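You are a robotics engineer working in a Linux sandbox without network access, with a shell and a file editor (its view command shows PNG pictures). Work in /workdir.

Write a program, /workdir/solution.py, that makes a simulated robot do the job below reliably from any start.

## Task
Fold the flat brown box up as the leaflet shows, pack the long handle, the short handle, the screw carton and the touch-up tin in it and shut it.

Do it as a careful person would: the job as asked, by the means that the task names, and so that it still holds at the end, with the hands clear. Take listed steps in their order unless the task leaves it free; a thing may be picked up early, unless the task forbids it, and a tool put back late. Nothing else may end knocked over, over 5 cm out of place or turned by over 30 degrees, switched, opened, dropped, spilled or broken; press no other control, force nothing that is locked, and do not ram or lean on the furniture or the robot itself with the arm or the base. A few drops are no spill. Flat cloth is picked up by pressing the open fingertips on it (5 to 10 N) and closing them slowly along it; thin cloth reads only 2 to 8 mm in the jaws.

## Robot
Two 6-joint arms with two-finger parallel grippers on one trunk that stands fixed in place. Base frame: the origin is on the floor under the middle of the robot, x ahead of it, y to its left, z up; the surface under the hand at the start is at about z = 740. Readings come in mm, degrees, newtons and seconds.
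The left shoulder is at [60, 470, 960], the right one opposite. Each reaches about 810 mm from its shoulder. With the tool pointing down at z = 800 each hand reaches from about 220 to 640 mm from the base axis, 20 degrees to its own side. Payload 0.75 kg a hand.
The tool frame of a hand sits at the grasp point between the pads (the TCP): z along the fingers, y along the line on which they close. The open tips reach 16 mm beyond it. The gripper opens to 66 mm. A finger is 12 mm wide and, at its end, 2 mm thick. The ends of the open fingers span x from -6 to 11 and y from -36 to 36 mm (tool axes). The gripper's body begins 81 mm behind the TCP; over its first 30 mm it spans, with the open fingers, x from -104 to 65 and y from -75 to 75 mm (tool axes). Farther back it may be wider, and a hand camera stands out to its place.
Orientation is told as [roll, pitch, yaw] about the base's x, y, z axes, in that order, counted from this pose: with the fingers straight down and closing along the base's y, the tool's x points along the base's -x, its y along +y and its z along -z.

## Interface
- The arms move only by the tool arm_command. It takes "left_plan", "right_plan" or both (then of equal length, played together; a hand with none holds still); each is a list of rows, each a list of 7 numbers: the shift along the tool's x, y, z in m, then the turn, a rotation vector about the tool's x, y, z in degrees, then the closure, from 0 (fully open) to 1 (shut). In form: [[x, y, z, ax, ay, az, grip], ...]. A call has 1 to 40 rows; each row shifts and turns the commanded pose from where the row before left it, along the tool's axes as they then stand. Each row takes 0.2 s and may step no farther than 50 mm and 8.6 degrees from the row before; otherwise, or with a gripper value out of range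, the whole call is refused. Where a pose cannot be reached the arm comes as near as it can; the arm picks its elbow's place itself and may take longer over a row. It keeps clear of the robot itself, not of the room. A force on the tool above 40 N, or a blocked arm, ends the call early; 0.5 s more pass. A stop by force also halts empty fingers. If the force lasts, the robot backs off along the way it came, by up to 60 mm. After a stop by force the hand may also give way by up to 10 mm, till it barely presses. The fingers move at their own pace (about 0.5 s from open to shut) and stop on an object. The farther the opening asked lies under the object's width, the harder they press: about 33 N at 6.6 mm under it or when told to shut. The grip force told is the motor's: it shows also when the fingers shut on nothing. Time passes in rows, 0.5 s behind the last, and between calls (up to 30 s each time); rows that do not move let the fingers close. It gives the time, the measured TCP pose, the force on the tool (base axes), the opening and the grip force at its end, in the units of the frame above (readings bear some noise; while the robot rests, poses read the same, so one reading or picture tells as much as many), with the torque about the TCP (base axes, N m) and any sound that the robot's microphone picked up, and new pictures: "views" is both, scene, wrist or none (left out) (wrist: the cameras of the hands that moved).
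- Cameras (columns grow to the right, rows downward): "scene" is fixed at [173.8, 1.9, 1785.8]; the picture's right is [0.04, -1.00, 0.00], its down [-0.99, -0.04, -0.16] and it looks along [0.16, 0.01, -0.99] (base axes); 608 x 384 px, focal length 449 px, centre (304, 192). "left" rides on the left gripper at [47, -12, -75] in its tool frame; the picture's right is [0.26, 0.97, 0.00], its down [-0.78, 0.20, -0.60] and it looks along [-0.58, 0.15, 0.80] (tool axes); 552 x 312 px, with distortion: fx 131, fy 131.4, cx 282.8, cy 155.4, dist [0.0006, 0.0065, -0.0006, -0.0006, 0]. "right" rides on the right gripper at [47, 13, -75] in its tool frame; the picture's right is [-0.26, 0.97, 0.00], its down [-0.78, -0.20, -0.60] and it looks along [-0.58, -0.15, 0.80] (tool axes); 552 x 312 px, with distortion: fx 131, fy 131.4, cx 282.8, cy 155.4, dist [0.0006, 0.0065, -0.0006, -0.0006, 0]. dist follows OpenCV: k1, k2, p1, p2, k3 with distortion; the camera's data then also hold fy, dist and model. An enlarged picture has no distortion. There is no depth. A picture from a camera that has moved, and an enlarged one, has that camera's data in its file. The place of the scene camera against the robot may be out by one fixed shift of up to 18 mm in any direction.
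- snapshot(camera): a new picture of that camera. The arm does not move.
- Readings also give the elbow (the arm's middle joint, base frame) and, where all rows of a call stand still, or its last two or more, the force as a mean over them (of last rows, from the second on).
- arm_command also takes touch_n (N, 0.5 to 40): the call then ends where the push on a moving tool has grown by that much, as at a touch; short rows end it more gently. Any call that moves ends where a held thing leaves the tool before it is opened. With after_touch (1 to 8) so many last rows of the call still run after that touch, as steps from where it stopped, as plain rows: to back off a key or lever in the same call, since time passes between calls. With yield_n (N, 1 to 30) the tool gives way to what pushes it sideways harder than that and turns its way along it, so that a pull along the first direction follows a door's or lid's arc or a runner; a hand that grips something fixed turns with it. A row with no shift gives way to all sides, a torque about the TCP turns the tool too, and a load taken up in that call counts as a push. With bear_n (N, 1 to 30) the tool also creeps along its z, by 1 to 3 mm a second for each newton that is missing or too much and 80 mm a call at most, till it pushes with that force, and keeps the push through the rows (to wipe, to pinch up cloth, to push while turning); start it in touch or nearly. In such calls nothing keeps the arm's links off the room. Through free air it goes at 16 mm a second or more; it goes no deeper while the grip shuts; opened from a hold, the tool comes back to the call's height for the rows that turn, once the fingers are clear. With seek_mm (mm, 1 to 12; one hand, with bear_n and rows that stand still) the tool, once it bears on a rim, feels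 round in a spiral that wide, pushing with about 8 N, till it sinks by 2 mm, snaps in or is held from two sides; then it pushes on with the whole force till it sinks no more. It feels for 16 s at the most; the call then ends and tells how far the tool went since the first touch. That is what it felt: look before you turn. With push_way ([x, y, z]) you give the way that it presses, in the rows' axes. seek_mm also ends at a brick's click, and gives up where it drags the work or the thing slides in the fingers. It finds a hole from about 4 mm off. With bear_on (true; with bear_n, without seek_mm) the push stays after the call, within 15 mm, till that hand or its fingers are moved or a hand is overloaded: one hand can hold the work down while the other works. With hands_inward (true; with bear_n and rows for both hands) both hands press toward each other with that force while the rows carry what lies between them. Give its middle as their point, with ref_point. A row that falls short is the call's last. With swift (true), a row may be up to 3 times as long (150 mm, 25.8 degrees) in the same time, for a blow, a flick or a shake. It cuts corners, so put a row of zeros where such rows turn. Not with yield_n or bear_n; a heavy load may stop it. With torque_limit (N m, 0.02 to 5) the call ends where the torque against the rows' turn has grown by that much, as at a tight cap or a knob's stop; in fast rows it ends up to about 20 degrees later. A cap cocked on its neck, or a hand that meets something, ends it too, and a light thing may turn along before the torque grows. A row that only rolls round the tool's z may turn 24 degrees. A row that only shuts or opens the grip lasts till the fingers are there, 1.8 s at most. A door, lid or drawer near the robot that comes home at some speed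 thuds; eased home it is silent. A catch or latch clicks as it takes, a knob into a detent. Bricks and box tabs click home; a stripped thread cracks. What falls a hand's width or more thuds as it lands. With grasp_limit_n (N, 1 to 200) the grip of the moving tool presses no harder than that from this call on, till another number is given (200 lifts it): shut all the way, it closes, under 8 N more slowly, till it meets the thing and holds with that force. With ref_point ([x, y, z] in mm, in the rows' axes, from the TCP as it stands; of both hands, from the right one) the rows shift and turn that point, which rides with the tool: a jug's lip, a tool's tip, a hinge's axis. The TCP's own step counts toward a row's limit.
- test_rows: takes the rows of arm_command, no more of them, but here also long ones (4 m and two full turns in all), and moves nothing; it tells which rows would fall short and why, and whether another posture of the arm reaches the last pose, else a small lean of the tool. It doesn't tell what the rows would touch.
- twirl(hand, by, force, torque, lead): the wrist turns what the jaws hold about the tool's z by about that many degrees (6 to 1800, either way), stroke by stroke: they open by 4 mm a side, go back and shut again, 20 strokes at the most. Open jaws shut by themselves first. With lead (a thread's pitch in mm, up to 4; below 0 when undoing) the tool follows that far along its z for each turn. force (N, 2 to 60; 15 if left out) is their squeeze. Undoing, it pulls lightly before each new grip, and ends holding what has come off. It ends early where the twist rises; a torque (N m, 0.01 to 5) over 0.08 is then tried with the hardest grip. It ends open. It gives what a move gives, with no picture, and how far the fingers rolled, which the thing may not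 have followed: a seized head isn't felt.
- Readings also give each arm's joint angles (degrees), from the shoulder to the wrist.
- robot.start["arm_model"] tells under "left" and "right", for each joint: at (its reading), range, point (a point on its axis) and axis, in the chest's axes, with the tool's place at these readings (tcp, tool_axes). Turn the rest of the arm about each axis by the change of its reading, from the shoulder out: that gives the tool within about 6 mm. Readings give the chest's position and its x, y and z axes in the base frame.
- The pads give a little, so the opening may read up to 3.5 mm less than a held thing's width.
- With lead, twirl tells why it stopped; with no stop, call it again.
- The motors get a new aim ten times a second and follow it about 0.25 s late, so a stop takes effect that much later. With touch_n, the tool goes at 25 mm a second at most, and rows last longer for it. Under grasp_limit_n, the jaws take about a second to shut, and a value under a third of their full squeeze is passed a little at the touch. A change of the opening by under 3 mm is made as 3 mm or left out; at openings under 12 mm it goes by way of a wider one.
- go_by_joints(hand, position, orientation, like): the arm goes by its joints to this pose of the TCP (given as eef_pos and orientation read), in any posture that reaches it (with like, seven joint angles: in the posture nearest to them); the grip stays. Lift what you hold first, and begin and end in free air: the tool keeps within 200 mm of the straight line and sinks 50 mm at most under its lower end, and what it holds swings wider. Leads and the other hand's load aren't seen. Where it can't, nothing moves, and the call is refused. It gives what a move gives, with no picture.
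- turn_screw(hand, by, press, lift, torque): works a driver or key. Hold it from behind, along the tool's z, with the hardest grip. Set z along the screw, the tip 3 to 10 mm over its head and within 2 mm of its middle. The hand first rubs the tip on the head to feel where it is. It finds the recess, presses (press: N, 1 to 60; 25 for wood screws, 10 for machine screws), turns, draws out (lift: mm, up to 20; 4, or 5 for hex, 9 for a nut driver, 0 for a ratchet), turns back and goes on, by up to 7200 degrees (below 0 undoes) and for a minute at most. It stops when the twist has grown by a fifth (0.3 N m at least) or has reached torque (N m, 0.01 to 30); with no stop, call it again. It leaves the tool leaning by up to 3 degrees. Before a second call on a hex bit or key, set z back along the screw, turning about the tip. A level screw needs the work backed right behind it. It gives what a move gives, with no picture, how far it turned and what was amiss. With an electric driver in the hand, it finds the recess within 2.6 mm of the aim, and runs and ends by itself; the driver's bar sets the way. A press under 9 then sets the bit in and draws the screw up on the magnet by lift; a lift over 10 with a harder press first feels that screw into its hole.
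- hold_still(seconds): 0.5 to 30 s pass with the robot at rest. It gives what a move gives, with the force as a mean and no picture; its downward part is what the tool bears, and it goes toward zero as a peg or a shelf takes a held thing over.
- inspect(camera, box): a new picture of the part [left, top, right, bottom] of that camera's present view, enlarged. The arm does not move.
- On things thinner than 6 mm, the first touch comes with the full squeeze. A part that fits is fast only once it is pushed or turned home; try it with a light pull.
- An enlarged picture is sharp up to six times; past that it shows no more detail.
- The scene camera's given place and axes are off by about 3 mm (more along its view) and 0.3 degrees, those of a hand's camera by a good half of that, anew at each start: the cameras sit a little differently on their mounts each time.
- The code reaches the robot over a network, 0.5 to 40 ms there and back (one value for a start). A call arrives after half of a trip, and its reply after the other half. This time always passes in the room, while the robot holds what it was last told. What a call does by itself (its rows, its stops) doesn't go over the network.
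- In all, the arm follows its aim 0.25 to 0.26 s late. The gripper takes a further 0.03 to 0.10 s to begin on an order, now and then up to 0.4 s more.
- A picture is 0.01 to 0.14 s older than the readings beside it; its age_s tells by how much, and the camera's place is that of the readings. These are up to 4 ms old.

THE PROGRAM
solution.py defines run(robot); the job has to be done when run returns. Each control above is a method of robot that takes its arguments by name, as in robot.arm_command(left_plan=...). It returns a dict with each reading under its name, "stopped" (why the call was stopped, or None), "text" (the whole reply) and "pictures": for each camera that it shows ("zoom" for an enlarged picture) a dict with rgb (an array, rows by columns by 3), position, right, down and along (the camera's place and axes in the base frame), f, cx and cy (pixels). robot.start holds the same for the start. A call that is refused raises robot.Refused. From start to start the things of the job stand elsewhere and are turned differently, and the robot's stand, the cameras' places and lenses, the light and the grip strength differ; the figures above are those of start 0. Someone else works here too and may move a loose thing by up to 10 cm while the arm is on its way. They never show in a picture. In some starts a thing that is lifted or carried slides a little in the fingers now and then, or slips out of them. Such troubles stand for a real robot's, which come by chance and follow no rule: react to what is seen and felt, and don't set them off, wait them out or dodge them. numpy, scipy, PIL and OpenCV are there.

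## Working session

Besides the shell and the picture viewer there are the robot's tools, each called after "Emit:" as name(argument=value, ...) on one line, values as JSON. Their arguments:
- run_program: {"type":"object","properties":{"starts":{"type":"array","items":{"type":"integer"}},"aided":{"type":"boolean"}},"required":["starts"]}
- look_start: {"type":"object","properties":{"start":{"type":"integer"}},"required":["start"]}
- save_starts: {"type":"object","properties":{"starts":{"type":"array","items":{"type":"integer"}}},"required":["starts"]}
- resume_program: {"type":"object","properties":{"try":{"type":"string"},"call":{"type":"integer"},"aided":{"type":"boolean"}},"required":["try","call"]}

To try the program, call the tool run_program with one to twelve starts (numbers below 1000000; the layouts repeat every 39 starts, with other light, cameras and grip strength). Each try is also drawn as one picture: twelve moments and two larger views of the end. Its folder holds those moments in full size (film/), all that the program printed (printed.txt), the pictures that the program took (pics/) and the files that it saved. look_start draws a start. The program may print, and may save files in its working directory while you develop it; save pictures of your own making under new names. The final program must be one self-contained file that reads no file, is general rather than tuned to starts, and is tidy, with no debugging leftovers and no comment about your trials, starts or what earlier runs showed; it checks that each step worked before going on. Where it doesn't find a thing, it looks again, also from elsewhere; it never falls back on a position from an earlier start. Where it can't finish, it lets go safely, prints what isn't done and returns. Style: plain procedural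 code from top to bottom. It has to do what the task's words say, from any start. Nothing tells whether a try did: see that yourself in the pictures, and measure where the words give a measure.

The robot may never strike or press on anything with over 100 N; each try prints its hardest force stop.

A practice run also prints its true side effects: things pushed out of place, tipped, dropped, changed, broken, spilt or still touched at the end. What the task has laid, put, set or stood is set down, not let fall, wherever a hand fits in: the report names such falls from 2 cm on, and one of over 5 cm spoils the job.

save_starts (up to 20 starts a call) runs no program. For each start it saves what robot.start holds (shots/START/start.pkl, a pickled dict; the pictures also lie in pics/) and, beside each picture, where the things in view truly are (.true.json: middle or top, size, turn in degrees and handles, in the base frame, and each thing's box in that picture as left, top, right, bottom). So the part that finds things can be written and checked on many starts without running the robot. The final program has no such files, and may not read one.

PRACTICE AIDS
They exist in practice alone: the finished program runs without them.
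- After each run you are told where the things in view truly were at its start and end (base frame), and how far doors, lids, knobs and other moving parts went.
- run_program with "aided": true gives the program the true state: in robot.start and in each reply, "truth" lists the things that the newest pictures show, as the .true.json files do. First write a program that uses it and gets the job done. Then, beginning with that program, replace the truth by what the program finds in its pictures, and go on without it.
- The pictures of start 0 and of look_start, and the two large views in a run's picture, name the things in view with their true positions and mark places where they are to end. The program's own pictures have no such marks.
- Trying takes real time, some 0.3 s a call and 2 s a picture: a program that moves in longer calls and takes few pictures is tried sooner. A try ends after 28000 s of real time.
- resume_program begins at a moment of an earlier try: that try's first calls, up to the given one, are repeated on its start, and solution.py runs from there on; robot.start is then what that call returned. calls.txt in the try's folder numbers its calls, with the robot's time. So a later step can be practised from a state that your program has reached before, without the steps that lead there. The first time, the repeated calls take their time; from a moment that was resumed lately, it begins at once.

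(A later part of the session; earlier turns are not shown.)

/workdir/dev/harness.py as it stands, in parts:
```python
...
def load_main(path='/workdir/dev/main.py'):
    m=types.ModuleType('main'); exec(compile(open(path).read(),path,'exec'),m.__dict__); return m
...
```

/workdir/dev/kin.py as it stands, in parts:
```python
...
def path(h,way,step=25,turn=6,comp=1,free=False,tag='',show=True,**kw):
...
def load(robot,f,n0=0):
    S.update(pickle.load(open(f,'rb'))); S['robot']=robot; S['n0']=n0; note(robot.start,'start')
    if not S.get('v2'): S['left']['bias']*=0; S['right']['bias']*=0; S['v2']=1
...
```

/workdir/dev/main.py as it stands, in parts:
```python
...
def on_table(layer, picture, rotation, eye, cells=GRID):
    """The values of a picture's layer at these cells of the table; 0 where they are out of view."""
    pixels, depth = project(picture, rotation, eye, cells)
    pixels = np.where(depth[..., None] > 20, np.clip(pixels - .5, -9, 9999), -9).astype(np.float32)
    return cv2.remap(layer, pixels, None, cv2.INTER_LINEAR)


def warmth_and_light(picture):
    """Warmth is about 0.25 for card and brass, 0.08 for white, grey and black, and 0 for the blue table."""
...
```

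```bash
cd /workdir; cat src/c_see.py
```

```text
# ---------------------------------------------------------------- pictures as maps of the table

CORNER = np.array([100, -540])      # maps have 1 mm cells, with x along the columns and y along the rows
GRID = np.dstack([*np.meshgrid(np.arange(100, 800), np.arange(-540, 720)), np.full((1260, 700), TABLE)])
OPEN_FINGERS = np.array([[(x, s * y, 16 - back) for back in (0, 80) for x in (-2 - .14 * back, 8 + .21 * back)
                          for y in (33, 36 + .43 * back)] for s in (-1, 1)])   # in tool axes


def project(picture, rotation, eye, points):
    """Pixels and depths of points, for a camera with these axes at eye."""
    seen = (points - eye) @ rotation
    depth = seen[..., 2]
    a, b = seen[..., 0] / np.maximum(depth, 1), seen[..., 1] / np.maximum(depth, 1)
    if picture.get('dist') is not None:
        k1, k2, p1, p2, k3 = picture['dist']
        square = a * a + b * b
        swell = 1 + square * (k1 + square * (k2 + square * k3))
        a, b = (a * swell + 2 * p1 * a * b + p2 * (square + 2 * a * a),
                b * swell + p1 * (square + 2 * b * b) + 2 * p2 * a * b)
    column, row = a * picture['f'] + picture['cx'], b * picture.get('fy', picture['f']) + picture['cy']
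    return np.stack([column, row], -1), depth


def told_pose(picture):
    axes = np.array([picture[axis] for axis in ('right', 'down', 'along')]).T
    return rot(*rotvec(axes)), np.array(picture['position'])


def camera_pose(camera):
    """The axes and the position of a camera as it stands now."""
    if camera == 'scene':
        return state['scene']
    position, rotation = true_pose(camera, read_joints(camera))
    return rotation @ arms[camera]['camera axes'], position + rotation @ arms[camera]['camera']


def close_up(camera, points, pose=None):
    """An enlarged picture of the part of a camera's view that holds these points."""
    lens = state['robot'].start['pictures'][camera]
    height, width = lens['rgb'].shape[:2]
    pixels = project(lens, *(pose or camera_pose(camera)), points)[0]
    low = np.clip(pixels.min(0), 0, [width - 60, height - 40])
    high = np.clip(pixels.max(0), low + [60, 40], [width, height])
    return state['robot'].inspect(camera=camera, box=[int(x) for x in (*low, *high)])['pictures']['zoom']


def on_table(layer, picture, rotation, eye, cells=GRID):
    """The values of a picture's layer at these cells of the table; 0 where they are out of view."""
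    pixels, depth = project(picture, rotation, eye, cells)
    pixels = np.where(depth[..., None] > 20, np.clip(pixels - .5, -9, 9999), -9).astype(np.float32)
    return cv2.remap(layer, pixels, None, cv2.INTER_LINEAR)


def warmth_and_light(picture):
    """Warmth is about 0.25 for card and brass, 0.08 for white, grey and black, and 0 for the blue table."""
    rgb = cv2.GaussianBlur(picture['rgb'].astype(np.float32), (0, 0), .75)
    light = rgb.sum(-1)
    layers = np.dstack([(rgb[..., 0] - rgb[..., 2]) / (light + 15), light])
    for sample in (on_table(layers, picture, *told_pose(picture), GRID[40:1150:4, 185:400:4]), layers):
        bluish = sample[(sample[..., 0] < .03) & (sample[..., 1] > 120), 0]
        if len(bluish) > 100:
            return layers[..., 0] - np.percentile(bluish, 35), light
    return layers[..., 0] + .06, light


def yellowness(picture):
    """About 0.035 more for brass than for card."""
    red, green, blue = cv2.split(cv2.GaussianBlur(picture['rgb'].astype(np.float32), (0, 0), 1))
    return (green - (red + blue) / 2) / (red + green + blue + 15)


def values_at(layer, points):
    columns, rows = np.clip(points[:, :2] - CORNER, 0, np.array(layer.shape[::-1]) - 1).astype(int).T
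    return layer[rows, columns]


def near(place, radius):
    return np.linalg.norm(GRID[..., :2] - place[:2], axis=2) < radius


def distance_to(mask):
    return cv2.distanceTransform((~mask).astype(np.uint8), cv2.DIST_L2, 3)


def grown(mask, by):
    return distance_to(mask) <= by


def shrunk(mask, by):
    return ~grown(~mask, by)


def map_of(picture, rotation, eye):
    """A picture laid onto the table, as maps of the evidence for (+) or against (-) each kind of surface.

    Card, warm and pale things, paper and any thing are told from the bare table; brass and colourless ones from card.
    """
    layers = np.dstack([*warmth_and_light(picture), yellowness(picture)])
    warmth, light, yellow = cv2.split(on_table(layers, picture, rotation, eye))
    distance = np.linalg.norm(GRID - eye, axis=2)
    weight = np.clip(picture['f'] * (eye[2] - TABLE) / distance ** 2, 0, 1) * np.clip((light - 60) / 50, 0, 1)
    stripe = (warmth < -.13) & (light > 60)     # the deep blue band on the screw carton
    bluish, hue = (warmth < .04) & (light > 90) & ~stripe, cv2.blur(warmth, (7, 7))
    blue = bluish | (hue < .055) & (light > 45) & (light < 130) & ~stripe     # in shadow the table looks less blue
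    share = cv2.blur(blue.astype(np.float32), (91, 91))
    usual = (cv2.blur(light * blue, (91, 91)) + .02 * np.median(light[blue] if blue.any() else 250)) / (share + .02)
    pale = np.where(hue < .03, -1, np.clip((light / usual - 1.35) / .2, -1, 1))
    grey = grown(shrunk(~bluish & (warmth < .16), 2.5), 4)
    warm = np.clip((warmth - .13) / .07, -1, 1) * ~grey
    white = shrunk((pale > 0) & (warmth < .16) | stripe, 1)
    white = shrunk(grown(white | grown(white, 12) & (hue < -.055), 8), 7)     # with the band, even if that is blurred
    on_card = yellow[warm * weight > .1]
    brass = np.clip((cv2.blur(yellow, (3, 3)) - (np.percentile(on_card, 45) if on_card.size else 0)) / .008 - 2, -1, 1)
    card = warm * ~grown(shrunk((brass > 0) & (warm > 0), 3), 6)
    if eye[2] < TABLE + 600:    # from this low the robot hides nothing, so a faint blue is the table in shadow
        card -= grey * np.clip((.1 - warmth) / .04, 0, 1)
    warm = np.where(blue, -1, warm)
    thing = np.where(white, 1, np.maximum(warm, pale * (pale > 0) - (pale <= 0)))
    maps = dict(card=card, warm=warm, thing=thing, brass=brass, pale=np.where(white, 1, -abs(warm)),
                paper=np.where(white, 1, -1 * blue), colourless=np.clip((.16 - warmth) / .04, -1, 1))
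    return dict({key: (value * weight).astype(np.float32) for key, value in maps.items()}, eye=eye, blue=blue & ~white)


def view(camera, points):
    """Take a close-up of these points and lay it onto the table."""
    picture = close_up(camera, points)
    rgb = picture['rgb'].copy()
    for finger in OPEN_FINGERS if camera in arms else ():   # they can look as blue as the table, or as pale as paper
        outline = project(picture, arms[camera]['camera axes'], arms[camera]['camera'], finger)[0]
        cv2.fillConvexPoly(rgb, cv2.convexHull(outline.astype(np.int32)), 0)
    return map_of(dict(picture, rgb=rgb), *camera_pose(camera))


def silhouette(solids, eye, border=0):
    """What these solids hide of the table from eye, as a mask and the window of the map that it belongs to."""
    outlines = []
    for solid in solids:
        stretch = (eye[2] - TABLE) / np.maximum(eye[2] - solid[:, 2:], 40)
        outlines.append(eye[:2] + (solid[:, :2] - eye[:2]) * stretch - CORNER)
    corners, size = np.vstack(outlines), np.array(GRID.shape[1::-1])
    low = np.clip(corners.min(0) - border - 1, 0, size - 1).astype(int)
    high = np.clip(corners.max(0) + border + 2, low + 1, size).astype(int)
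    mask = np.zeros((high - low)[::-1], np.uint8)
    for outline in outlines:
        cv2.fillConvexPoly(mask, cv2.convexHull(((outline - low) * 16).astype(np.int32)), 1, shift=4)
    return mask, np.s_[low[1]:high[1], low[0]:high[0]]


def footprint(solids, margin, eye=(0, 0, 1e6)):
    """The silhouette of these solids with a margin round it, as a mask of the whole map."""
    whole = np.zeros(GRID.shape[:2], bool)
    if solids:
        mask, window = silhouette(solids, np.array(eye), margin)
        whole[window] = grown(mask > 0, margin)
    return whole


def covered(solids, views, key):
    """All the evidence that the solids' silhouettes cover."""
    total = 0
    for seen in views:
        mask, window = silhouette(solids, seen['eye'])
        total += cv2.mean(seen[key][window], mask)[0] * cv2.countNonZero(mask)
    return total


def agreement(solids, views, key):
    """From 1 for an outline that lies on the edges in the views, down to 0 for one that is not seen there."""
    support = seen_at_all = length = 0
    for seen in views:
        mask, window = silhouette(solids, seen['eye'], 9)
        inside = mask > 0
        for sign, band in ((1, shrunk(inside, 1.5) & ~shrunk(inside, 7)), (-1, grown(inside, 8) & ~grown(inside, 2.5))):
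            support += sign * seen[key][window][band].sum()
            seen_at_all += abs(seen[key][window][band]).sum()
            length += band.sum() / len(views)
    return support / max(seen_at_all, .1 * length, 1)


def climb(score, values, steps, halvings=4):
    """Improve the values one at a time, in ever finer steps."""
    values, steps = np.array(values, float), np.array(steps, float)
    best = score(values)
    for _ in range(halvings + 1):
        for _ in range(8):
            before = best
            for step in np.diag(steps):
                for sign in (1, -1):
                    while (trial := score(values + sign * step)) > best:
                        best, values = trial, values + sign * step
            if best == before:
                break
        steps /= 2
    return values


def merged(views, key, height):
    """The views' evidence as one map, for things at this height over the table."""
    total, weight = np.zeros(GRID.shape[:2], np.float32), 1e-6
    for seen in views:
        scale = 1 - height / (seen['eye'][2] - TABLE)
        shift = (seen['eye'][:2] - CORNER) * (1 - scale)
        layer = cv2.warpAffine(seen[key], np.array([[scale, 0, shift[0]], [0, scale, shift[1]]]), GRID.shape[1::-1])
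        total, weight = total + layer, weight + abs(layer)
    return total / np.maximum(weight, .1)


def search(solids, inner, outer, allowed, yaws, cell):
    """The allowed place where the solids' footprint best covers one map and stands out from another; and how well."""
    inner, outer, allowed = (cv2.resize(layer.astype(np.float32), None, fx=1 / cell, fy=1 / cell,
                                        interpolation=cv2.INTER_AREA) for layer in (inner, outer, allowed))
    reach = int((np.linalg.norm(np.vstack(solids)[:, :2], axis=1).max() + 16) / cell)
    best, place = -9, None
    for yaw in yaws:
        stamp = np.zeros((2 * reach + 1,) * 2, np.uint8)
        for solid in solids:
            outline = (solid @ rot(z=yaw).T)[:, :2] / cell + reach
            cv2.fillConvexPoly(stamp, cv2.convexHull((outline * 16).astype(np.int32)), 1, shift=4)
        ring = grown(stamp > 0, 14 / cell) & ~grown(stamp > 0, 5 / cell)
        inside = cv2.filter2D(inner, -1, stamp / stamp.sum(), borderType=cv2.BORDER_CONSTANT)
        clear = -cv2.filter2D(outer, -1, ring / ring.sum(), borderType=cv2.BORDER_CONSTANT)
        score = (inside + clear) / 4 + np.minimum(inside, clear) / 2
        _, top, _, spot = cv2.minMaxLoc(np.where(allowed > .5, score, -2))
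        if top > best:
            best, place = top, np.array([*(CORNER + (np.array(spot) + .5) * cell - .5), yaw])
    return place, best


# ---------------------------------------------------------------- finding the box

def box_at(place, angles):
    return [placed(place, solid) for solid in box_solids(angles)]


def fit_box(views, place, free=(), changed=()):
    """The place and the angles that best explain the views, and how well.

    The free panels may be a little off their believed angles; the changed ones and the ears may stand anywhere.
    """
    believed = np.array([box['angles'][name] for name in free])
    least = np.array([-45 if name.endswith(' ear') else 0 for name in free])
    most = np.array([93 if name in ('back wall', 'lid', 'front wall') else 150 for name in free])

    def score(values):
        beyond = values[3:] - np.clip(values[3:], least, most)
        doubt = np.minimum(((values[3:] - believed) / 10) ** 2, 9).sum() + 20 * abs(beyond).sum()
        angles = dict(box['angles'], **dict(zip(free, values[3:])))
        return covered(box_at(values[:3], angles), views, 'card') - 12 * doubt

    values = np.r_[climb(lambda moved: score(np.r_[moved, believed]), place, [4, 4, 1], 1), believed]
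    for group in (changed, *([name] for name in free if name.endswith(' ear'))):
        trials = np.array([values])
        for index in map(free.index, group):
            angles = np.arange(least[index], most[index], 6 * len(group))
            trials = np.repeat(trials, len(angles), 0)
            trials[:, 3 + index] = np.resize(angles, len(trials))
        values = max([values, *trials], key=score)
    values = climb(score, values, [2, 2, .6] + [6] * len(free), 3)
    angles = dict(box['angles'], **dict(zip(free, values[3:])))
    return values[:3], angles, agreement(box_at(values[:3], angles), views, 'card')


def search_box(views, allowed, yaw):
    """The allowed place, turned by up to 90 degrees from this yaw, where the box is most likely to be."""
    card = merged(views, 'card', 0)
    return search(box_solids(box['angles']), card, card, allowed, yaw + np.arange(-90, 90, 3), 4)[0]


def search_nearby(views):
    return search_box(views, near(box['place'], 160), box['place'][2])


def table_corners(x0, x1, y0, y1):
    return placed((0, 0, 0), prism(rectangle(x0, x1, y0, y1), 30))


def viewpoint(hand, x, y, height, lean):
    """A waypoint for looking down from this height over the table, toward the other hand's side."""
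    s = SIDE[hand]
    return waypoint([x, y, height], rot(x=-s * lean) @ rot(z=-s * 90) @ DOWN, gap=66, place=(0, 0, 0))


def stand_aside():
    go(**{hand: [viewpoint(hand, 330, s * 380, 230, 0)] for hand, s in SIDE.items()})


def find_blank():
    """Find the flat box anywhere on the table and either way round, with more cameras from more sides if need be."""
    views = []
    stand_aside()
    for y, lean, least in ((None, 0, .8), (330, 10, .7), (150, 25, .6)):
        if y is not None:
            go(left=[viewpoint('left', 380, y, 300, lean)] * 2)
            views.append(view('left', table_corners(110, 680, -220, 700)))
        views.append(view('scene', table_corners(110, 680, -220, 700)))
        fits = [fit_box(views, search_box(views, GRID[..., 0] < 620, yaw)) for yaw in (0, 180)]
        place, _, sure = max(fits, key=lambda fit: fit[2])
        if sure > least:
            box['place'] = place
            return
    raise Trouble('the flat box was not found')


def stand_back(farther=0):
    """Take both hands to where their cameras look down at the box from its two ends."""
    x, y = np.clip(box['place'][:2], [350, -90], [410, 230])
    beyond = 330 if box['angles']['front wall'] > 60 and y < 0 else 230
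    goals = {'left': viewpoint('left', x, y + beyond + farther, 220, 30),
             'right': viewpoint('right', x, min(y, 100) - 170 - farther, 220, 36)}
    try:
        go(*[[goal] for goal in goals.values()], turn=8)
    except Trouble:
        let_go()
        state['adrift'] = True
    if state['adrift']:
        for hand, goal in goals.items():
            swing(hand, *goal[:2])
        go(*[[goal] for goal in goals.values()])
        state['adrift'] = False


def views_of_box(cameras, margin):
    corners = np.vstack(box_at(box['place'], box['angles']))
    around = np.vstack([corners + [dx, dy, 0] for dx in (-margin, margin) for dy in (-margin, margin)])
    return [view(camera, around) for camera in cameras]


def look_at_box(*changed):
    """Measure where the box is and how its panels stand; changed names the panels that were just worked on."""
    free = [name for name, (parent, *_) in PANELS.items()
            if name in changed or box['angles'][name] > 3 or name.endswith(' ear') and box['angles'][parent] > 30]
    for farther, margin, least in ((0, 45, .75), (70, 150, .7), (140, 150, .6)):
        stand_back(farther)
        views = views_of_box(('scene', 'left', 'right'), margin)
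        place = search_nearby(views) if farther else box['place']
        place, angles, sure = fit_box(views, place, free, changed)
        if sure > least:
            box.update(place=place, angles={**angles, **ROLLED} if angles['front wall'] > LATCHED else angles)
            return
    raise Trouble('the box was not found again')


def glance_at_box():
    """The box's place, as well as it can be seen while the right hand is busy over it."""
    views = views_of_box(('scene', 'left'), 110)
    place, _, sure = fit_box(views, box['place'])
    return place if sure > .75 else fit_box(views, search_nearby(views))[0]


# ---------------------------------------------------------------- calibrating hands and cameras on the flat box

def blank_marks():
    """Marks (point, normal, tangent) on the flat box's outer edge and on its dark slits."""
    flat = footprint(box_at((450, 0, 0), dict.fromkeys(PANELS, 0)), 0)
    edge = []
    for name, (*_, shape) in PANELS.items():
        outline = shape[len(shape) // 2:]
        for start, end in zip(outline, np.roll(outline, -1, 0)):
            length = np.linalg.norm(end - start)
            normal = np.cross(end - start, [0, 0, 1]) / length
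            normal *= np.sign(normal @ (start - outline.mean(0)))
            for point in np.linspace(start, end, 2 * max(1, int(length / 4)) + 1)[1::2]:
                column, row = np.round((point + 5 * normal)[:2] + [450, 0] - CORNER).astype(int)
                if not flat[row, column] and not (name == 'inner wall' and 35 < abs(point[0]) < 76):
                    edge.append((point, normal, (end - start) / length))
    slits = [((s * u, -84.75, 2.2), (0, 1, 0), (1, 0, 0)) for s in END for u in range(40, 72, 3)]
    slits += [((s * 102.5, v, 2.5), (1, 0, 0), (0, 1, 0)) for s in END for v in range(96, 136, 4)]
    return np.array(edge), np.array(slits)


EDGE, SLITS = blank_marks()


def profiles(picture, rotation, eye, marks, layers, reach):
    """For the marks in view: which they are, their pixels, their normals there and the layers sampled along these."""
    points, normals, tangents = marks.transpose(1, 0, 2)
    pixels, depth = project(picture, rotation, eye, points)
    tangent = project(picture, rotation, eye, points + tangents)[0] - pixels
    normal = tangent[:, ::-1] * [1, -1] / (np.linalg.norm(tangent, axis=1, keepdims=True) + 1e-9)
    normal *= np.sign(((project(picture, rotation, eye, points + normals)[0] - pixels) * normal).sum(1, keepdims=True))
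    shown = (depth > 20) & (pixels > 4).all(1) & (pixels < np.array(layers[0].shape[::-1]) - 4).all(1)
    spots = pixels[shown, None] + np.arange(-reach, reach + .1, .5)[:, None] * normal[shown, None] - .5
    samples = [map_coordinates(layer, [spots[..., 1], spots[..., 0]], order=1, mode='nearest') for layer in layers]
    return points[shown], pixels[shown], normal[shown], *samples


def peaks(response, least):
    """For each row of half-pixel samples: how far its peak lies from the middle, and whether it is a clear one."""
    rows, top = np.arange(len(response)), response.argmax(1)
    inner = np.clip(top, 1, response.shape[1] - 2)
    before, at, after = (response[rows, inner + k] for k in (-1, 0, 1))
    vertex = (before - after) / np.minimum(before - 2 * at + after, -1e-6) / 2
    offset = (inner + vertex - (response.shape[1] - 1) / 2) / 2
    return offset[:, None], (at > least) & (top == inner)


def locate_camera(picture, rotation, eye, reaches, loose=5):
    """Refine a camera's pose in the box frame on the flat box's edges. Gives the pose and its spread, or None."""
    layers = warmth_and_light(picture)
    change = np.zeros(6)
    for reach in reaches:
        pose = rot(*change[3:]) @ rotation, eye + change[:3]
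        marks = EDGE.copy()
        facing = ((pose[1] - EDGE[:, 0]) * EDGE[:, 1]).sum(1) > 0
        marks[facing, 0, 2] = .5    # an edge that faces the camera shows its foot
        points, pixels, normals, warmth, light = profiles(picture, *pose, marks, layers, reach + 3)
        plausible = (warmth[:, :-12] > .17) & (warmth[:, 12:] < .07) & (light[:, 12:] > 100)
        offset, clear = peaks((warmth[:, 4:-8] - warmth[:, 8:-4]) * plausible, .05)
        found = [(points[clear], (pixels + offset * normals)[clear], normals[clear])]
        if reach <= 6:
            points, pixels, normals, warmth, light = profiles(picture, *pose, SLITS, layers, 8)
            beside = np.minimum(light[:, :1], light[:, -1:])
            dark = np.maximum(.85 * beside - light, 0)
            clear = (warmth[:, 0] > .17) & (warmth[:, -1] > .17) & (dark > .15 * beside).any(1)
            offset = dark @ np.arange(-8, 8.1, .5)[:, None] / (dark.sum(1, keepdims=True) + 1e-6)
            found.append((points[clear], (pixels + offset * normals)[clear], normals[clear]))
        points, targets, normals = (np.vstack(column) for column in zip(*found))
        if len(points) < 15:
            return None

        def misfit(values):
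            pixels = project(picture, rot(*values[3:]) @ rotation, eye + values[:3], points)[0]
            off, soft = ((pixels - targets) * normals).sum(1), max(.4, reach / 8)
            return np.r_[soft * np.arcsinh(off / soft), values[:3] / 30, values[3:] / loose]

        fit = least_squares(misfit, change, max_nfev=20)
        change = fit.x
    if (abs(fit.fun) < .7).sum() < 70:
        return None
    return rot(*change[3:]) @ rotation, eye + change[:3], np.sqrt(np.diag(np.linalg.inv(fit.jac.T @ fit.jac)))


def locate_mount(hand):
    """Find where a hand's camera truly sits from the edges of the open fingertips in its picture."""
    arm, marks = arms[hand], []
    for s in (-1, 1):
        y = s * gap_of(hand) / 2
        for start, direction, normal, spots in (((-2, y, 16), (1, 0, 0), (0, 0, 1), np.linspace(1.5, 8.2, 8)),
                                                ((-2, y, 16), (-.141, 0, -1), (-1, -s, 0), np.linspace(3, 30, 14)),
                                                ((7.7, y + s * 3.16, 16), (.205, s * .431, -1), (1, s, 0),
                                                 np.linspace(3, 30, 14))):
            marks += [(start + spot * np.array(direction), normal, direction) for spot in spots]
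    marks, axes, told = np.array(marks), arm['camera axes'], arm['camera']
    picture = close_up(hand, np.array([(x, y, 16) for x in (-22, 42) for y in (-55, 55)]), (axes, told))
    light = cv2.GaussianBlur(picture['rgb'].max(2).astype(np.float32), (0, 0), 1)
    for reach in (20, 10, 5, 3):
        points, pixels, normals, samples = profiles(picture, axes, arm['camera'], marks, [light], reach + 2)
        offset, clear = peaks(samples[:, 4:] - samples[:, :-4], 10)

        def misfit(eye):
            off = project(picture, axes, eye, points)[0] - pixels - offset * normals
            return np.r_[(off * normals).sum(1)[clear], (eye - told) / 10]

        arm['camera'] = least_squares(misfit, arm['camera'], loss='cauchy', f_scale=reach / 5).x
    arm['mount'] = arm['camera']


def photograph_blank(hand, middle, higher):
    """Pictures of the flat box from many postures of the wrist, each with the joints' readings."""
    s, shots = SIDE[hand], []
    for dx, dy, z, yaw, outward, sideways in (
            (0, 60, 130, 45, 10, 0), (20, 0, 90, -10, 25, 10), (0, 30, 90, 90, 20, 25), (30, 40, 80, 140, 25, 20),
            (-30, 20, 100, 100, 20, -25), (-20, -30, 70, 60, 33, 0), (-30, 80, 140, 0, -5, 5)):
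        position = np.array([middle[0] + dx, middle[1] + s * dy, TABLE + z + higher])
        bearing = np.degrees(np.arctan2(*(position - shoulder(hand))[1::-1]))
        rotation = rot(z=bearing) @ rot(s * sideways, -outward) @ rot(z=-s * yaw - bearing) @ DOWN
        go(**{hand: [(position, rotation, 66, np.zeros(3))] * 2}, turn=8, views='wrist')
        shots.append((hand, read_joints(hand), state['reply']['pictures'][hand]))
        if 'mount' not in arms[hand] and len(shots) == 6:
            locate_mount(hand)
    go(**{hand: [stay(hand, rise=60), viewpoint(hand, 330, s * 380, 230, 0)]}, turn=8)
    return shots


def calibrate(higher=0):
    """Find the joints' offsets, the cameras' true poses and the flat box's place, so that all pictures agree."""
    def seen_from_above():
        stand_aside()
        return fit_box([view('scene', table_corners(110, 680, -220, 700))], box['place'])[0]

    find_blank()
    before = seen_from_above()
    x, y = np.clip(box['place'][0], 340, 420), box['place'][1]
    shots = photograph_blank('left', (x, np.clip(y, 10, 170)), higher)
    shots += photograph_blank('right', (x - 20, np.clip(y - 70, -60, 30)), higher)
    if abs(seen_from_above() - before).max() > 6:      # the box was moved meanwhile
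        return False
    start = np.r_[box['place'], *[np.r_[arms[hand]['offsets'], arms[hand]['camera']] for hand in SIDE]]
    prior = np.r_[box['place'], *[np.r_[np.zeros(6), arms[hand]['mount']] for hand in SIDE]]
    spread = np.array([20, 20, 3] + ([1.5, 1.5, 1.5, 3, 3, 3] + [.5] * 3) * 2)

    def camera_in_box(values, hand, joints):
        own = values[3:12] if hand == 'left' else values[12:]
        position, rotation = forward(hand, joints + own[:6])
        return (rot(z=-values[2]) @ rotation @ arms[hand]['camera axes'],
                relative(values[:3], position + rotation @ own[6:]))

    def misfit(values):
        terms = [(values - prior) / spread]
        for hand, joints, (rotation, eye, loose) in located:
            axes, position = camera_in_box(values, hand, joints)
            terms += [(position - eye) / (.3 + loose[:3].max() / 2),
                      rotvec(axes @ rotation.T) / (.1 + loose[3:].max() / 2)]
        return np.concatenate(terms)

    for reaches in ((28, 18, 10, 6, 4, 3), (12, 6, 4, 3), (6, 4, 3)):
        located = [(hand, joints, locate_camera(picture, *camera_in_box(start, hand, joints), reaches))
                   for hand, joints, picture in shots]
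        located = [shot for shot in located if shot[2]]
        fit = least_squares(misfit, start, loss='cauchy', f_scale=1.5)
        start = fit.x
    good = [hand for (hand, *_), off in zip(located, fit.fun[21:].reshape(-1, 6)) if abs(off).max() < 4]
    if min(good.count(hand) for hand in SIDE) < 3:
        return False
    box['place'] = fit.x[:3]
    for hand, own in zip(SIDE, fit.x[3:].reshape(2, 9)):
        arms[hand].update(offsets=own[:6], camera=own[6:])
    calibrate_scene()
    return True


def calibrate_scene():
    """Correct the scene camera's pose, so that it sees the flat box where the hands' cameras do."""
    place = box['place']
    rotation, eye = told_pose(state['robot'].start['pictures']['scene'])
    picture = close_up('scene', placed(place, prism(rectangle(-185, 185, -230, 390), 0)))
    seen = [map_of(picture, rotation, eye)]
    flat = box_at(place, box['angles'])
    x, y = climb(lambda shift: covered([solid + [*shift, 0] for solid in flat], seen, 'card'), [0, 0], [8, 8])
    eye = eye - [x, y, 0]
    pose = locate_camera(picture, rot(z=-place[2]) @ rotation, relative(place, eye), (10, 6, 4, 3), loose=.2)
    state['scene'] = (rot(z=place[2]) @ pose[0], placed(place, pose[1])) if pose else (rotation, eye)
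```

```bash
cd /workdir; python3 dev/showpart.py 118_start2072 63 83
```

```text
63 [577.   5. -24.] [594.5  18.5 -24. ] 0.69 0.53 0.15
83 [555.  -3. -14.] [560.5   8.5 -12. ] 0.83 0.68 0.51
```

View /workdir/dev/refit.png

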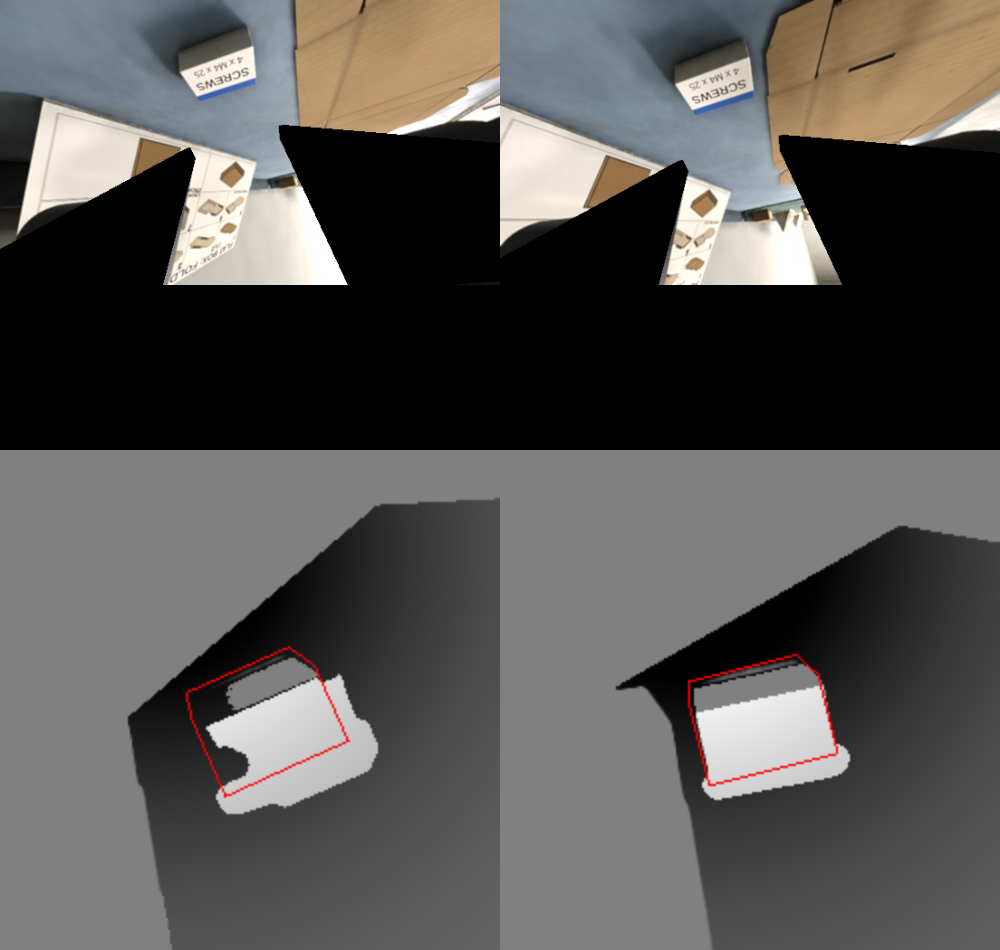

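```bash
cd /workdir; cat dev/partlib.py dev/partreg.py dev/partregshow.py; cat > dev/s2072.py <<'E'
import sys,pickle; sys.path.insert(0,'/workdir/dev')
from harness import *
import cv2
m=load_main(); run=sys.argv[1]; D=pickle.load(open(f'/workdir/runs/{run}/data.pkl','rb')); tiles=[]
for n in map(int,sys.argv[2:]):
    i=[k for k,r in enumerate(D) if r['n']==n and r['kind']=='look_at_part'][0]; r=D[i]; name=r['args'][0]
    place=D[i-1]['parts'][name]
    pic,R,eye=r['shots'][0]
    w,l=cv2.split(m.on_table(np.dstack(m.warmth_and_light(pic)),pic,R,eye))
    x,y=(place[:2]-m.CORNER).astype(int)
    np.set_printoptions(linewidth=250)
    print((w[y-50:y+70:5,x-50:x+80:6]*100).astype(int)); print((l[y-50:y+70:5,x-50:x+80:6]/10).astype(int))
E
python3 dev/s2072.py 118_start2072 63
```

```text
"stored surveys and close looks, replayed through a given build"
import sys,glob,pickle,os; sys.path.insert(0,'/workdir/dev')
from harness import *
import cv2
def replay_view(m,shot,arms,hand='right'):
    pic,R,eye=shot; cam='scene' if eye[2]>1400 else hand; m.arms.update(arms)
    m.close_up=lambda *a:pic; m.camera_pose=lambda c:(R,eye); m.read_joints=lambda h:None
    if cam!='scene':
        rot=R@arms[cam]['camera axes'].T; m.true_pose=lambda h,j:(eye-rot@arms[cam]['camera'],rot)
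    return m.view(cam,None)
def records(run):
    D=pickle.load(open(f'runs/{run}/data.pkl','rb')); cks=sorted(int(p.split('ck')[-1][:-4]) for p in glob.glob(f'runs/{run}/ck*.pkl'))
    for i,r in enumerate(D):
        if r['kind'] in('survey','look_at_part'):
            n=max(c for c in cks if c<=r['n']); ck=pickle.load(open(f'runs/{run}/ck{n}.pkl','rb'))
            if isinstance(ck['packed'],dict): yield dict(r,arms=ck['arms'],packed=ck['packed'],believed=ck['parts'],bias=ck['state'].get('bias',np.zeros(3)))
def truth(r,n): return np.array([*r['T'][n]['centre'][:2],r['T'][n]['yaw']])
def show(m,r,place,name=None,keys=('thing',),size=250):
    V=m.without_box([replay_view(m,s,r['arms']) for s in r['shots']]); tiles=[]
    for (pic,R,eye),v in zip(r['shots'],V):
        x,y=(np.array(place[:2])-m.CORNER).astype(int)
        crop=lambda g:cv2.resize(np.pad(g,((100,100),(100,100),(0,0)))[y:y+200,x:x+200],(size,size))
        row=[crop(np.clip(m.on_table(pic['rgb'],pic,R,eye)*1.8,0,255).astype(np.uint8))]
        for key in keys:
            g=np.dstack([128+127*np.clip(v[key],-1,1)]*3).astype(np.uint8)
            if name: cv2.drawContours(g,cv2.findContours(m.footprint(m.part_at(name,place),0,eye).astype(np.uint8),cv2.RETR_LIST,cv2.CHAIN_APPROX_NONE)[0],-1,(255,0,0),1)
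            row.append(crop(g))
        tiles.append(np.vstack(row))
    return tiles
def montage(m,cases,width=8,size=200):
    tiles=[]
    for run,n,place,name in cases:
        r=[r for r in records(run) if r['n']==n][0]; m.box.update(r['before'])
        tiles+=show(m,r,truth(r,name) if place is None else place,name,size=size)[:4]
    tiles+=[tiles[0]*0]*(-len(tiles)%width)
    cv2.imwrite('/workdir/dev/refit.png',np.vstack([np.hstack(tiles[i:i+width]) for i in range(0,len(tiles),width)])[...,::-1])
"partreg.py build out: marks and errors of part fits in stored surveys and close looks"
import sys; sys.path.insert(0,'/workdir/dev')
from partlib import *
from multiprocessing import Pool
def one(run):
    cv2.setNumThreads(1); m=load_main(sys.argv[1]); out=[]; last={}; se,ag=m.search,m.agreement; seen=0
    def se2(solids,inner,outer,allowed,yaws,cell):
        rows,cols=np.flatnonzero(allowed.any(1)),np.flatnonzero(allowed.any(0)); y0,x0=max(0,rows[0]-110)//2*2,max(0,cols[0]-110)//2*2
        w=np.s_[y0:(rows[-1]+110)//2*2,x0:(cols[-1]+110)//2*2]; p,sc=se(solids,inner[w],outer[w],allowed[w],yaws,cell); last['score']=float(sc); return p+[x0,y0,0],sc
    def ag2(s,*a): last['sure']=float(ag(s,*a)); return last['sure']
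    cl=m.climb
    def cl2(*a): last['p']=cl(*a); return last['p']
    m.search,m.agreement,m.climb=se2,ag2,cl2
    def fit(n,V,allowed): m.fit_part(n,V,allowed); return last['p'].copy(),last['score'],last['sure']
    for r in records(run):
        m.box.update(r['before']); m.packed.clear(); m.packed.update(r['packed']); m.parts.update(dict.fromkeys(m.PARTS))
        ok=lambda n:n in r['T'] and r['T'][n]['centre'][2]>700
        if r['kind']=='look_at_part':
            n=r['args'][0]
            if not ok(n) or r['believed'][n] is not None and r['parts'][n] is None and np.linalg.norm(r['believed'][n][:2]-truth(r,n)[:2])>25: continue
            m.parts.update(r['parts']); V=m.without_box([replay_view(m,r['shots'][0],r['arms'])]); m.blot_out(V,m.other_parts(n),2)
            out.append(dict(kind='look',run=run,n=r['n'],name=n,true=truth(r,n),bias=r['bias'],t=fit(n,V,m.near(truth(r,n),25)))); continue
        names=[n for n in m.PARTS if n not in m.packed and ok(n)]
        if not names or seen>=2: continue
        seen+=1; V=[replay_view(m,s,r['arms']) for s in r['shots'][:4 if m.tray_mouth() else 3]]
        est={n:(r['parts'][n] if r['parts'].get(n) is not None and np.linalg.norm(r['parts'][n][:2]-truth(r,n)[:2])<20 else truth(r,n)) for n in names}
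        allowed=(m.GRID[...,0]<720)&~m.footprint(m.box_at(m.box['place'],m.box['angles']),8)|m.footprint(m.tray_mouth(),0)
        rest=m.without_box(V); m.blot_out(rest,m.other_parts(*names),5); empty=[dict(v) for v in rest]
        for n in names: m.blot_out(empty,m.part_at(n,est[n]),6)
        for n in names:
            out.append(dict(kind='survey',run=run,n=r['n'],name=n,true=truth(r,n),bias=r['bias'],t=fit(n,rest,m.near(truth(r,n),25)),g=fit(n,empty,allowed) if n[0]!='l' and n[:2]!='sh' else None,
                            edge=m.find_edge(V),bare=m.find_table_top(V).sum(),leaflet=None))
    return out
def safe(run):
    try: return one(run)
    except Exception: print(run,traceback.format_exc()[-600:],flush=True); return []
if __name__=='__main__':
    runs=[p.split('/')[1] for p in sorted(glob.glob('runs/*/data.pkl')) if p[5:8] in('097','098','102','103','105','106','108') and '097_start224' not in p]
    with Pool(2) as p: R=sum(p.map(safe,runs,1),[])
    pickle.dump(R,open(sys.argv[2],'wb'))
import pickle,numpy as np,sys
np.set_printoptions(suppress=True,precision=0)
def err(r):
    p=r['t'][0]; per=360 if 'handle' in r['name'] else 180
    return np.linalg.norm(p[:2]-r['true'][:2]-r['bias'][:2]), 0 if 'tin' in r['name'] else abs((p[2]-r['true'][2]+per/2)%per-per/2)
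line=lambda r:f"   {r['run']} {r['n']} {r['name']} {r['true']} "+'%.2f/%.2f'%r['t'][1:]+' err %.0f %.0f'%err(r)
for path in sys.argv[1:]:
    R=pickle.load(open(path,'rb')); print('=====',path)
    for kind in('survey','look'):
        for grp in('handle','carton','tin'):
            Q=[r for r in R if r['kind']==kind and grp in r['name']]; E=np.array([err(r) for r in Q]); M=np.array([r['t'][1:] for r in Q])
            print(f"{kind} {grp} n={len(Q)} pos mean {E[:,0].mean():.2f} yaw mean {E[:,1].mean():.2f} p95 {np.percentile(E[:,1],95):.0f} max {E[:,1].max():.0f} score min {M[:,0].min():.2f} p10 {np.percentile(M[:,0],10):.2f} sure min {M[:,1].min():.2f} p10 {np.percentile(M[:,1],10):.2f}")
            for r in Q:
                if err(r)[1]>8 or r['t'][1]<.6 or r['t'][2]<.68: print(line(r))
    for name in('screw carton','touch-up tin'):
        print('false',name,*['%s %d %s %.2f/%.2f;'%(r['run'],r['n'],r['g'][0][:2],*r['g'][1:]) for r in sorted([r for r in R if r.get('g') and r['name']==name and r['g'][2]>.6],key=lambda r:-r['g'][1])[:4]])
[[  0   0   0   0   0   0   0   0   0   0  -7  -6  -6  -6  -6  -6  -6  -6  -6  -6  -6  -6]
 [  0   0   0   0   0   0   0   0   0  -7  -7  -6  -6  -6  -6  -5  -6  -6  -6  -6  -6  -6]
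 [  0   0   0   0   0   0   0   0  -7  -7  -7  -7  -6  -6  -6  -6  -6  -6  -6  -6  -6  -7]
 [  0   0   0   0   0   0   0  -6  -7  -7  -7  -6  -6  -6  -6  -6  -6  -5  -6  -6  -6  -6]
 [  0   0   0   0   0   0  -7  -6  -7  -7  -6  -6  -6  -5  -5  -5  -5  -6  -6  -6  -6  -6]
 [  0   0   0   0   0  -7  -8  -7  -7  -6  -5  -5  -4  -3  -3  -5  -5  -5  -6  -6  -6  -6]
 [  0   0   0   0  -6  -7  -7  -6  -6  -5  -3   4   4   0  -2  -5  -5  -6  -6  -6  -6  -6]
 [  0   0   0  -6  -7  -7  -6  -6  -3   3   4   5   4   4   1  -4  -5  -6  -6  -6  -6  -6]
 [  0   0  -5  -5  -7  -6  -6   2   4   4   4   4   4   3   3  -5  -5  -6  -6  -6  -6  -6]
 [  0  -5  -5  -5  -6   1   3   4   4   4   4   3   3   3   3  -2  -5  -6  -6  -6  -6  -6]
 [ -4  -4  -5  -5   3   3   3   4   4   4   3   3   2   2   3   1  -5  -6  -6  -6  -6  -5]
 [ -5  -4  -4  -4   3   3   3   4   3   3   3   3   3   3   3   3  -5  -6  -6  -6  -6  -6]
 [ -4  -4  -4  -4   2   3   3   3   3   3   3   3   3   3   2   3  -1  -6  -6  -6  -6  -6]
 [ -4  -4  -4  -5   1   3   2   2   3   3   3   3   3   2   3   3   1  -6  -6  -6  -6  -5]
 [ -4  -4  -4  -5  -3   3   2   3   3   3   2   2   3   3   2  -4 -23  -8  -6  -6  -6  -5]
 [ -4  -4  -4  -4  -5   2   2   2   2   2   2   3   2  -3 -21 -33 -29 -10  -6  -6  -6  -5]
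 [ -4  -4  -4  -5  -5   0   2   2   3   2   2  -2 -18 -32 -29 -16  -8  -6  -6  -5  -5  -5]
 [ -4  -4  -4  -4  -5  -4   2   2   2   0 -16 -31 -29 -17  -8  -5  -5  -6  -6  -5  -5  -5]
 [ -4  -4  -4  -4  -4  -5   1   0 -13 -29 -29 -18  -8  -6  -6  -5  -5  -5  -5  -5  -5  -5]
 [ -4  -4  -4  -4  -4  -5  -6 -26 -28 -19  -8  -6  -5  -5  -5  -5  -5  -5  -5  -5  -5  -5]
 [ -3  -4  -4  -4  -4  -4  -5 -18  -9  -5  -5  -5  -5  -5  -5  -5  -5  -5  -5  -5  -5  -5]
 [ -1  -3  -4  -4  -4  -4  -4  -5  -5  -5  -5  -5  -5  -5  -5  -5  -5  -5  -5  -5  -5  -5]
 [  1  -4  -3  -4  -4  -4  -4  -4  -4  -4  -5  -5  -5  -5  -5  -5  -5  -5  -5  -5  -5  -5]
 [  7  -4  -4  -4  -4  -4  -4  -4  -4  -4  -5  -5  -5  -5  -5  -5  -5  -5  -5  -5  -5  -6]]
[[ 0  0  0  0  0  0  0  0  0  0 36 36 34 33 36 36 35 37 38 37 37 37]
 [ 0  0  0  0  0  0  0  0  0 34 32 30 27 27 35 36 35 37 39 38 38 37]
 [ 0  0  0  0  0  0  0  0 31 28 26 23 23 24 32 36 35 36 38 39 38 37]
 [ 0  0  0  0  0  0  0 28 25 22 22 22 22 22 25 33 33 35 39 39 38 37]
 [ 0  0  0  0  0  0 26 22 20 19 20 19 19 20 21 30 33 34 39 39 38 38]
 [ 0  0  0  0  0 26 20 18 18 16 15 14 15 17 17 28 33 35 39 39 40 39]
 [ 0  0  0  0 33 21 18 17 15 13  9 15 21 10 15 23 33 36 38 40 40 41]
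 [ 0  0  0 38 26 19 17 14  9 14 19 21 24 24 14 23 32 36 37 40 40 41]
 [ 0  0 42 39 22 16 11 13 19 21 22 24 25 45 70 24 34 36 37 41 41 41]
 [ 0 42 42 39 15 13 19 22 22 23 24 40 71 71 71 33 35 37 38 40 40 40]
 [43 43 42 38 19 22 23 24 25 36 70 71 63 63 71 60 35 38 39 40 40 40]
 [43 42 42 37 24 25 25 33 70 70 67 56 63 72 70 71 37 39 40 39 40 40]
 [44 43 43 39 26 30 69 71 69 51 61 72 72 67 61 71 44 39 40 40 40 39]
 [46 44 44 41 63 72 62 72 71 72 72 56 37 52 49 70 66 38 40 40 40 39]
 [46 46 45 41 39 73 73 73 72 61 58 54 50 66 72 59 35 38 39 40 40 39]
 [46 47 45 42 40 73 73 66 62 60 56 62 73 61 37 31 32 38 39 40 40 40]
 [46 47 46 44 42 62 69 52 49 67 73 65 39 32 33 37 39 40 41 41 41 41]
 [47 47 47 46 45 43 73 59 73 67 41 33 33 36 39 40 40 40 41 42 42 42]
 [45 48 48 47 47 44 74 69 45 34 34 36 39 39 40 41 41 41 42 42 42 42]
 [42 49 49 48 47 44 47 36 35 37 39 40 40 40 41 41 41 41 42 43 42 42]
 [37 50 50 49 48 45 43 38 41 42 41 42 42 41 41 42 41 42 42 43 43 42]
 [33 49 50 49 48 46 45 43 43 43 42 43 42 42 42 42 42 42 42 43 43 42]
 [29 47 50 49 47 47 46 45 44 44 43 43 43 43 43 42 42 42 42 43 42 42]
 [29 47 49 49 48 47 47 45 45 44 44 44 44 43 43 42 42 42 42 42 42 41]]
```

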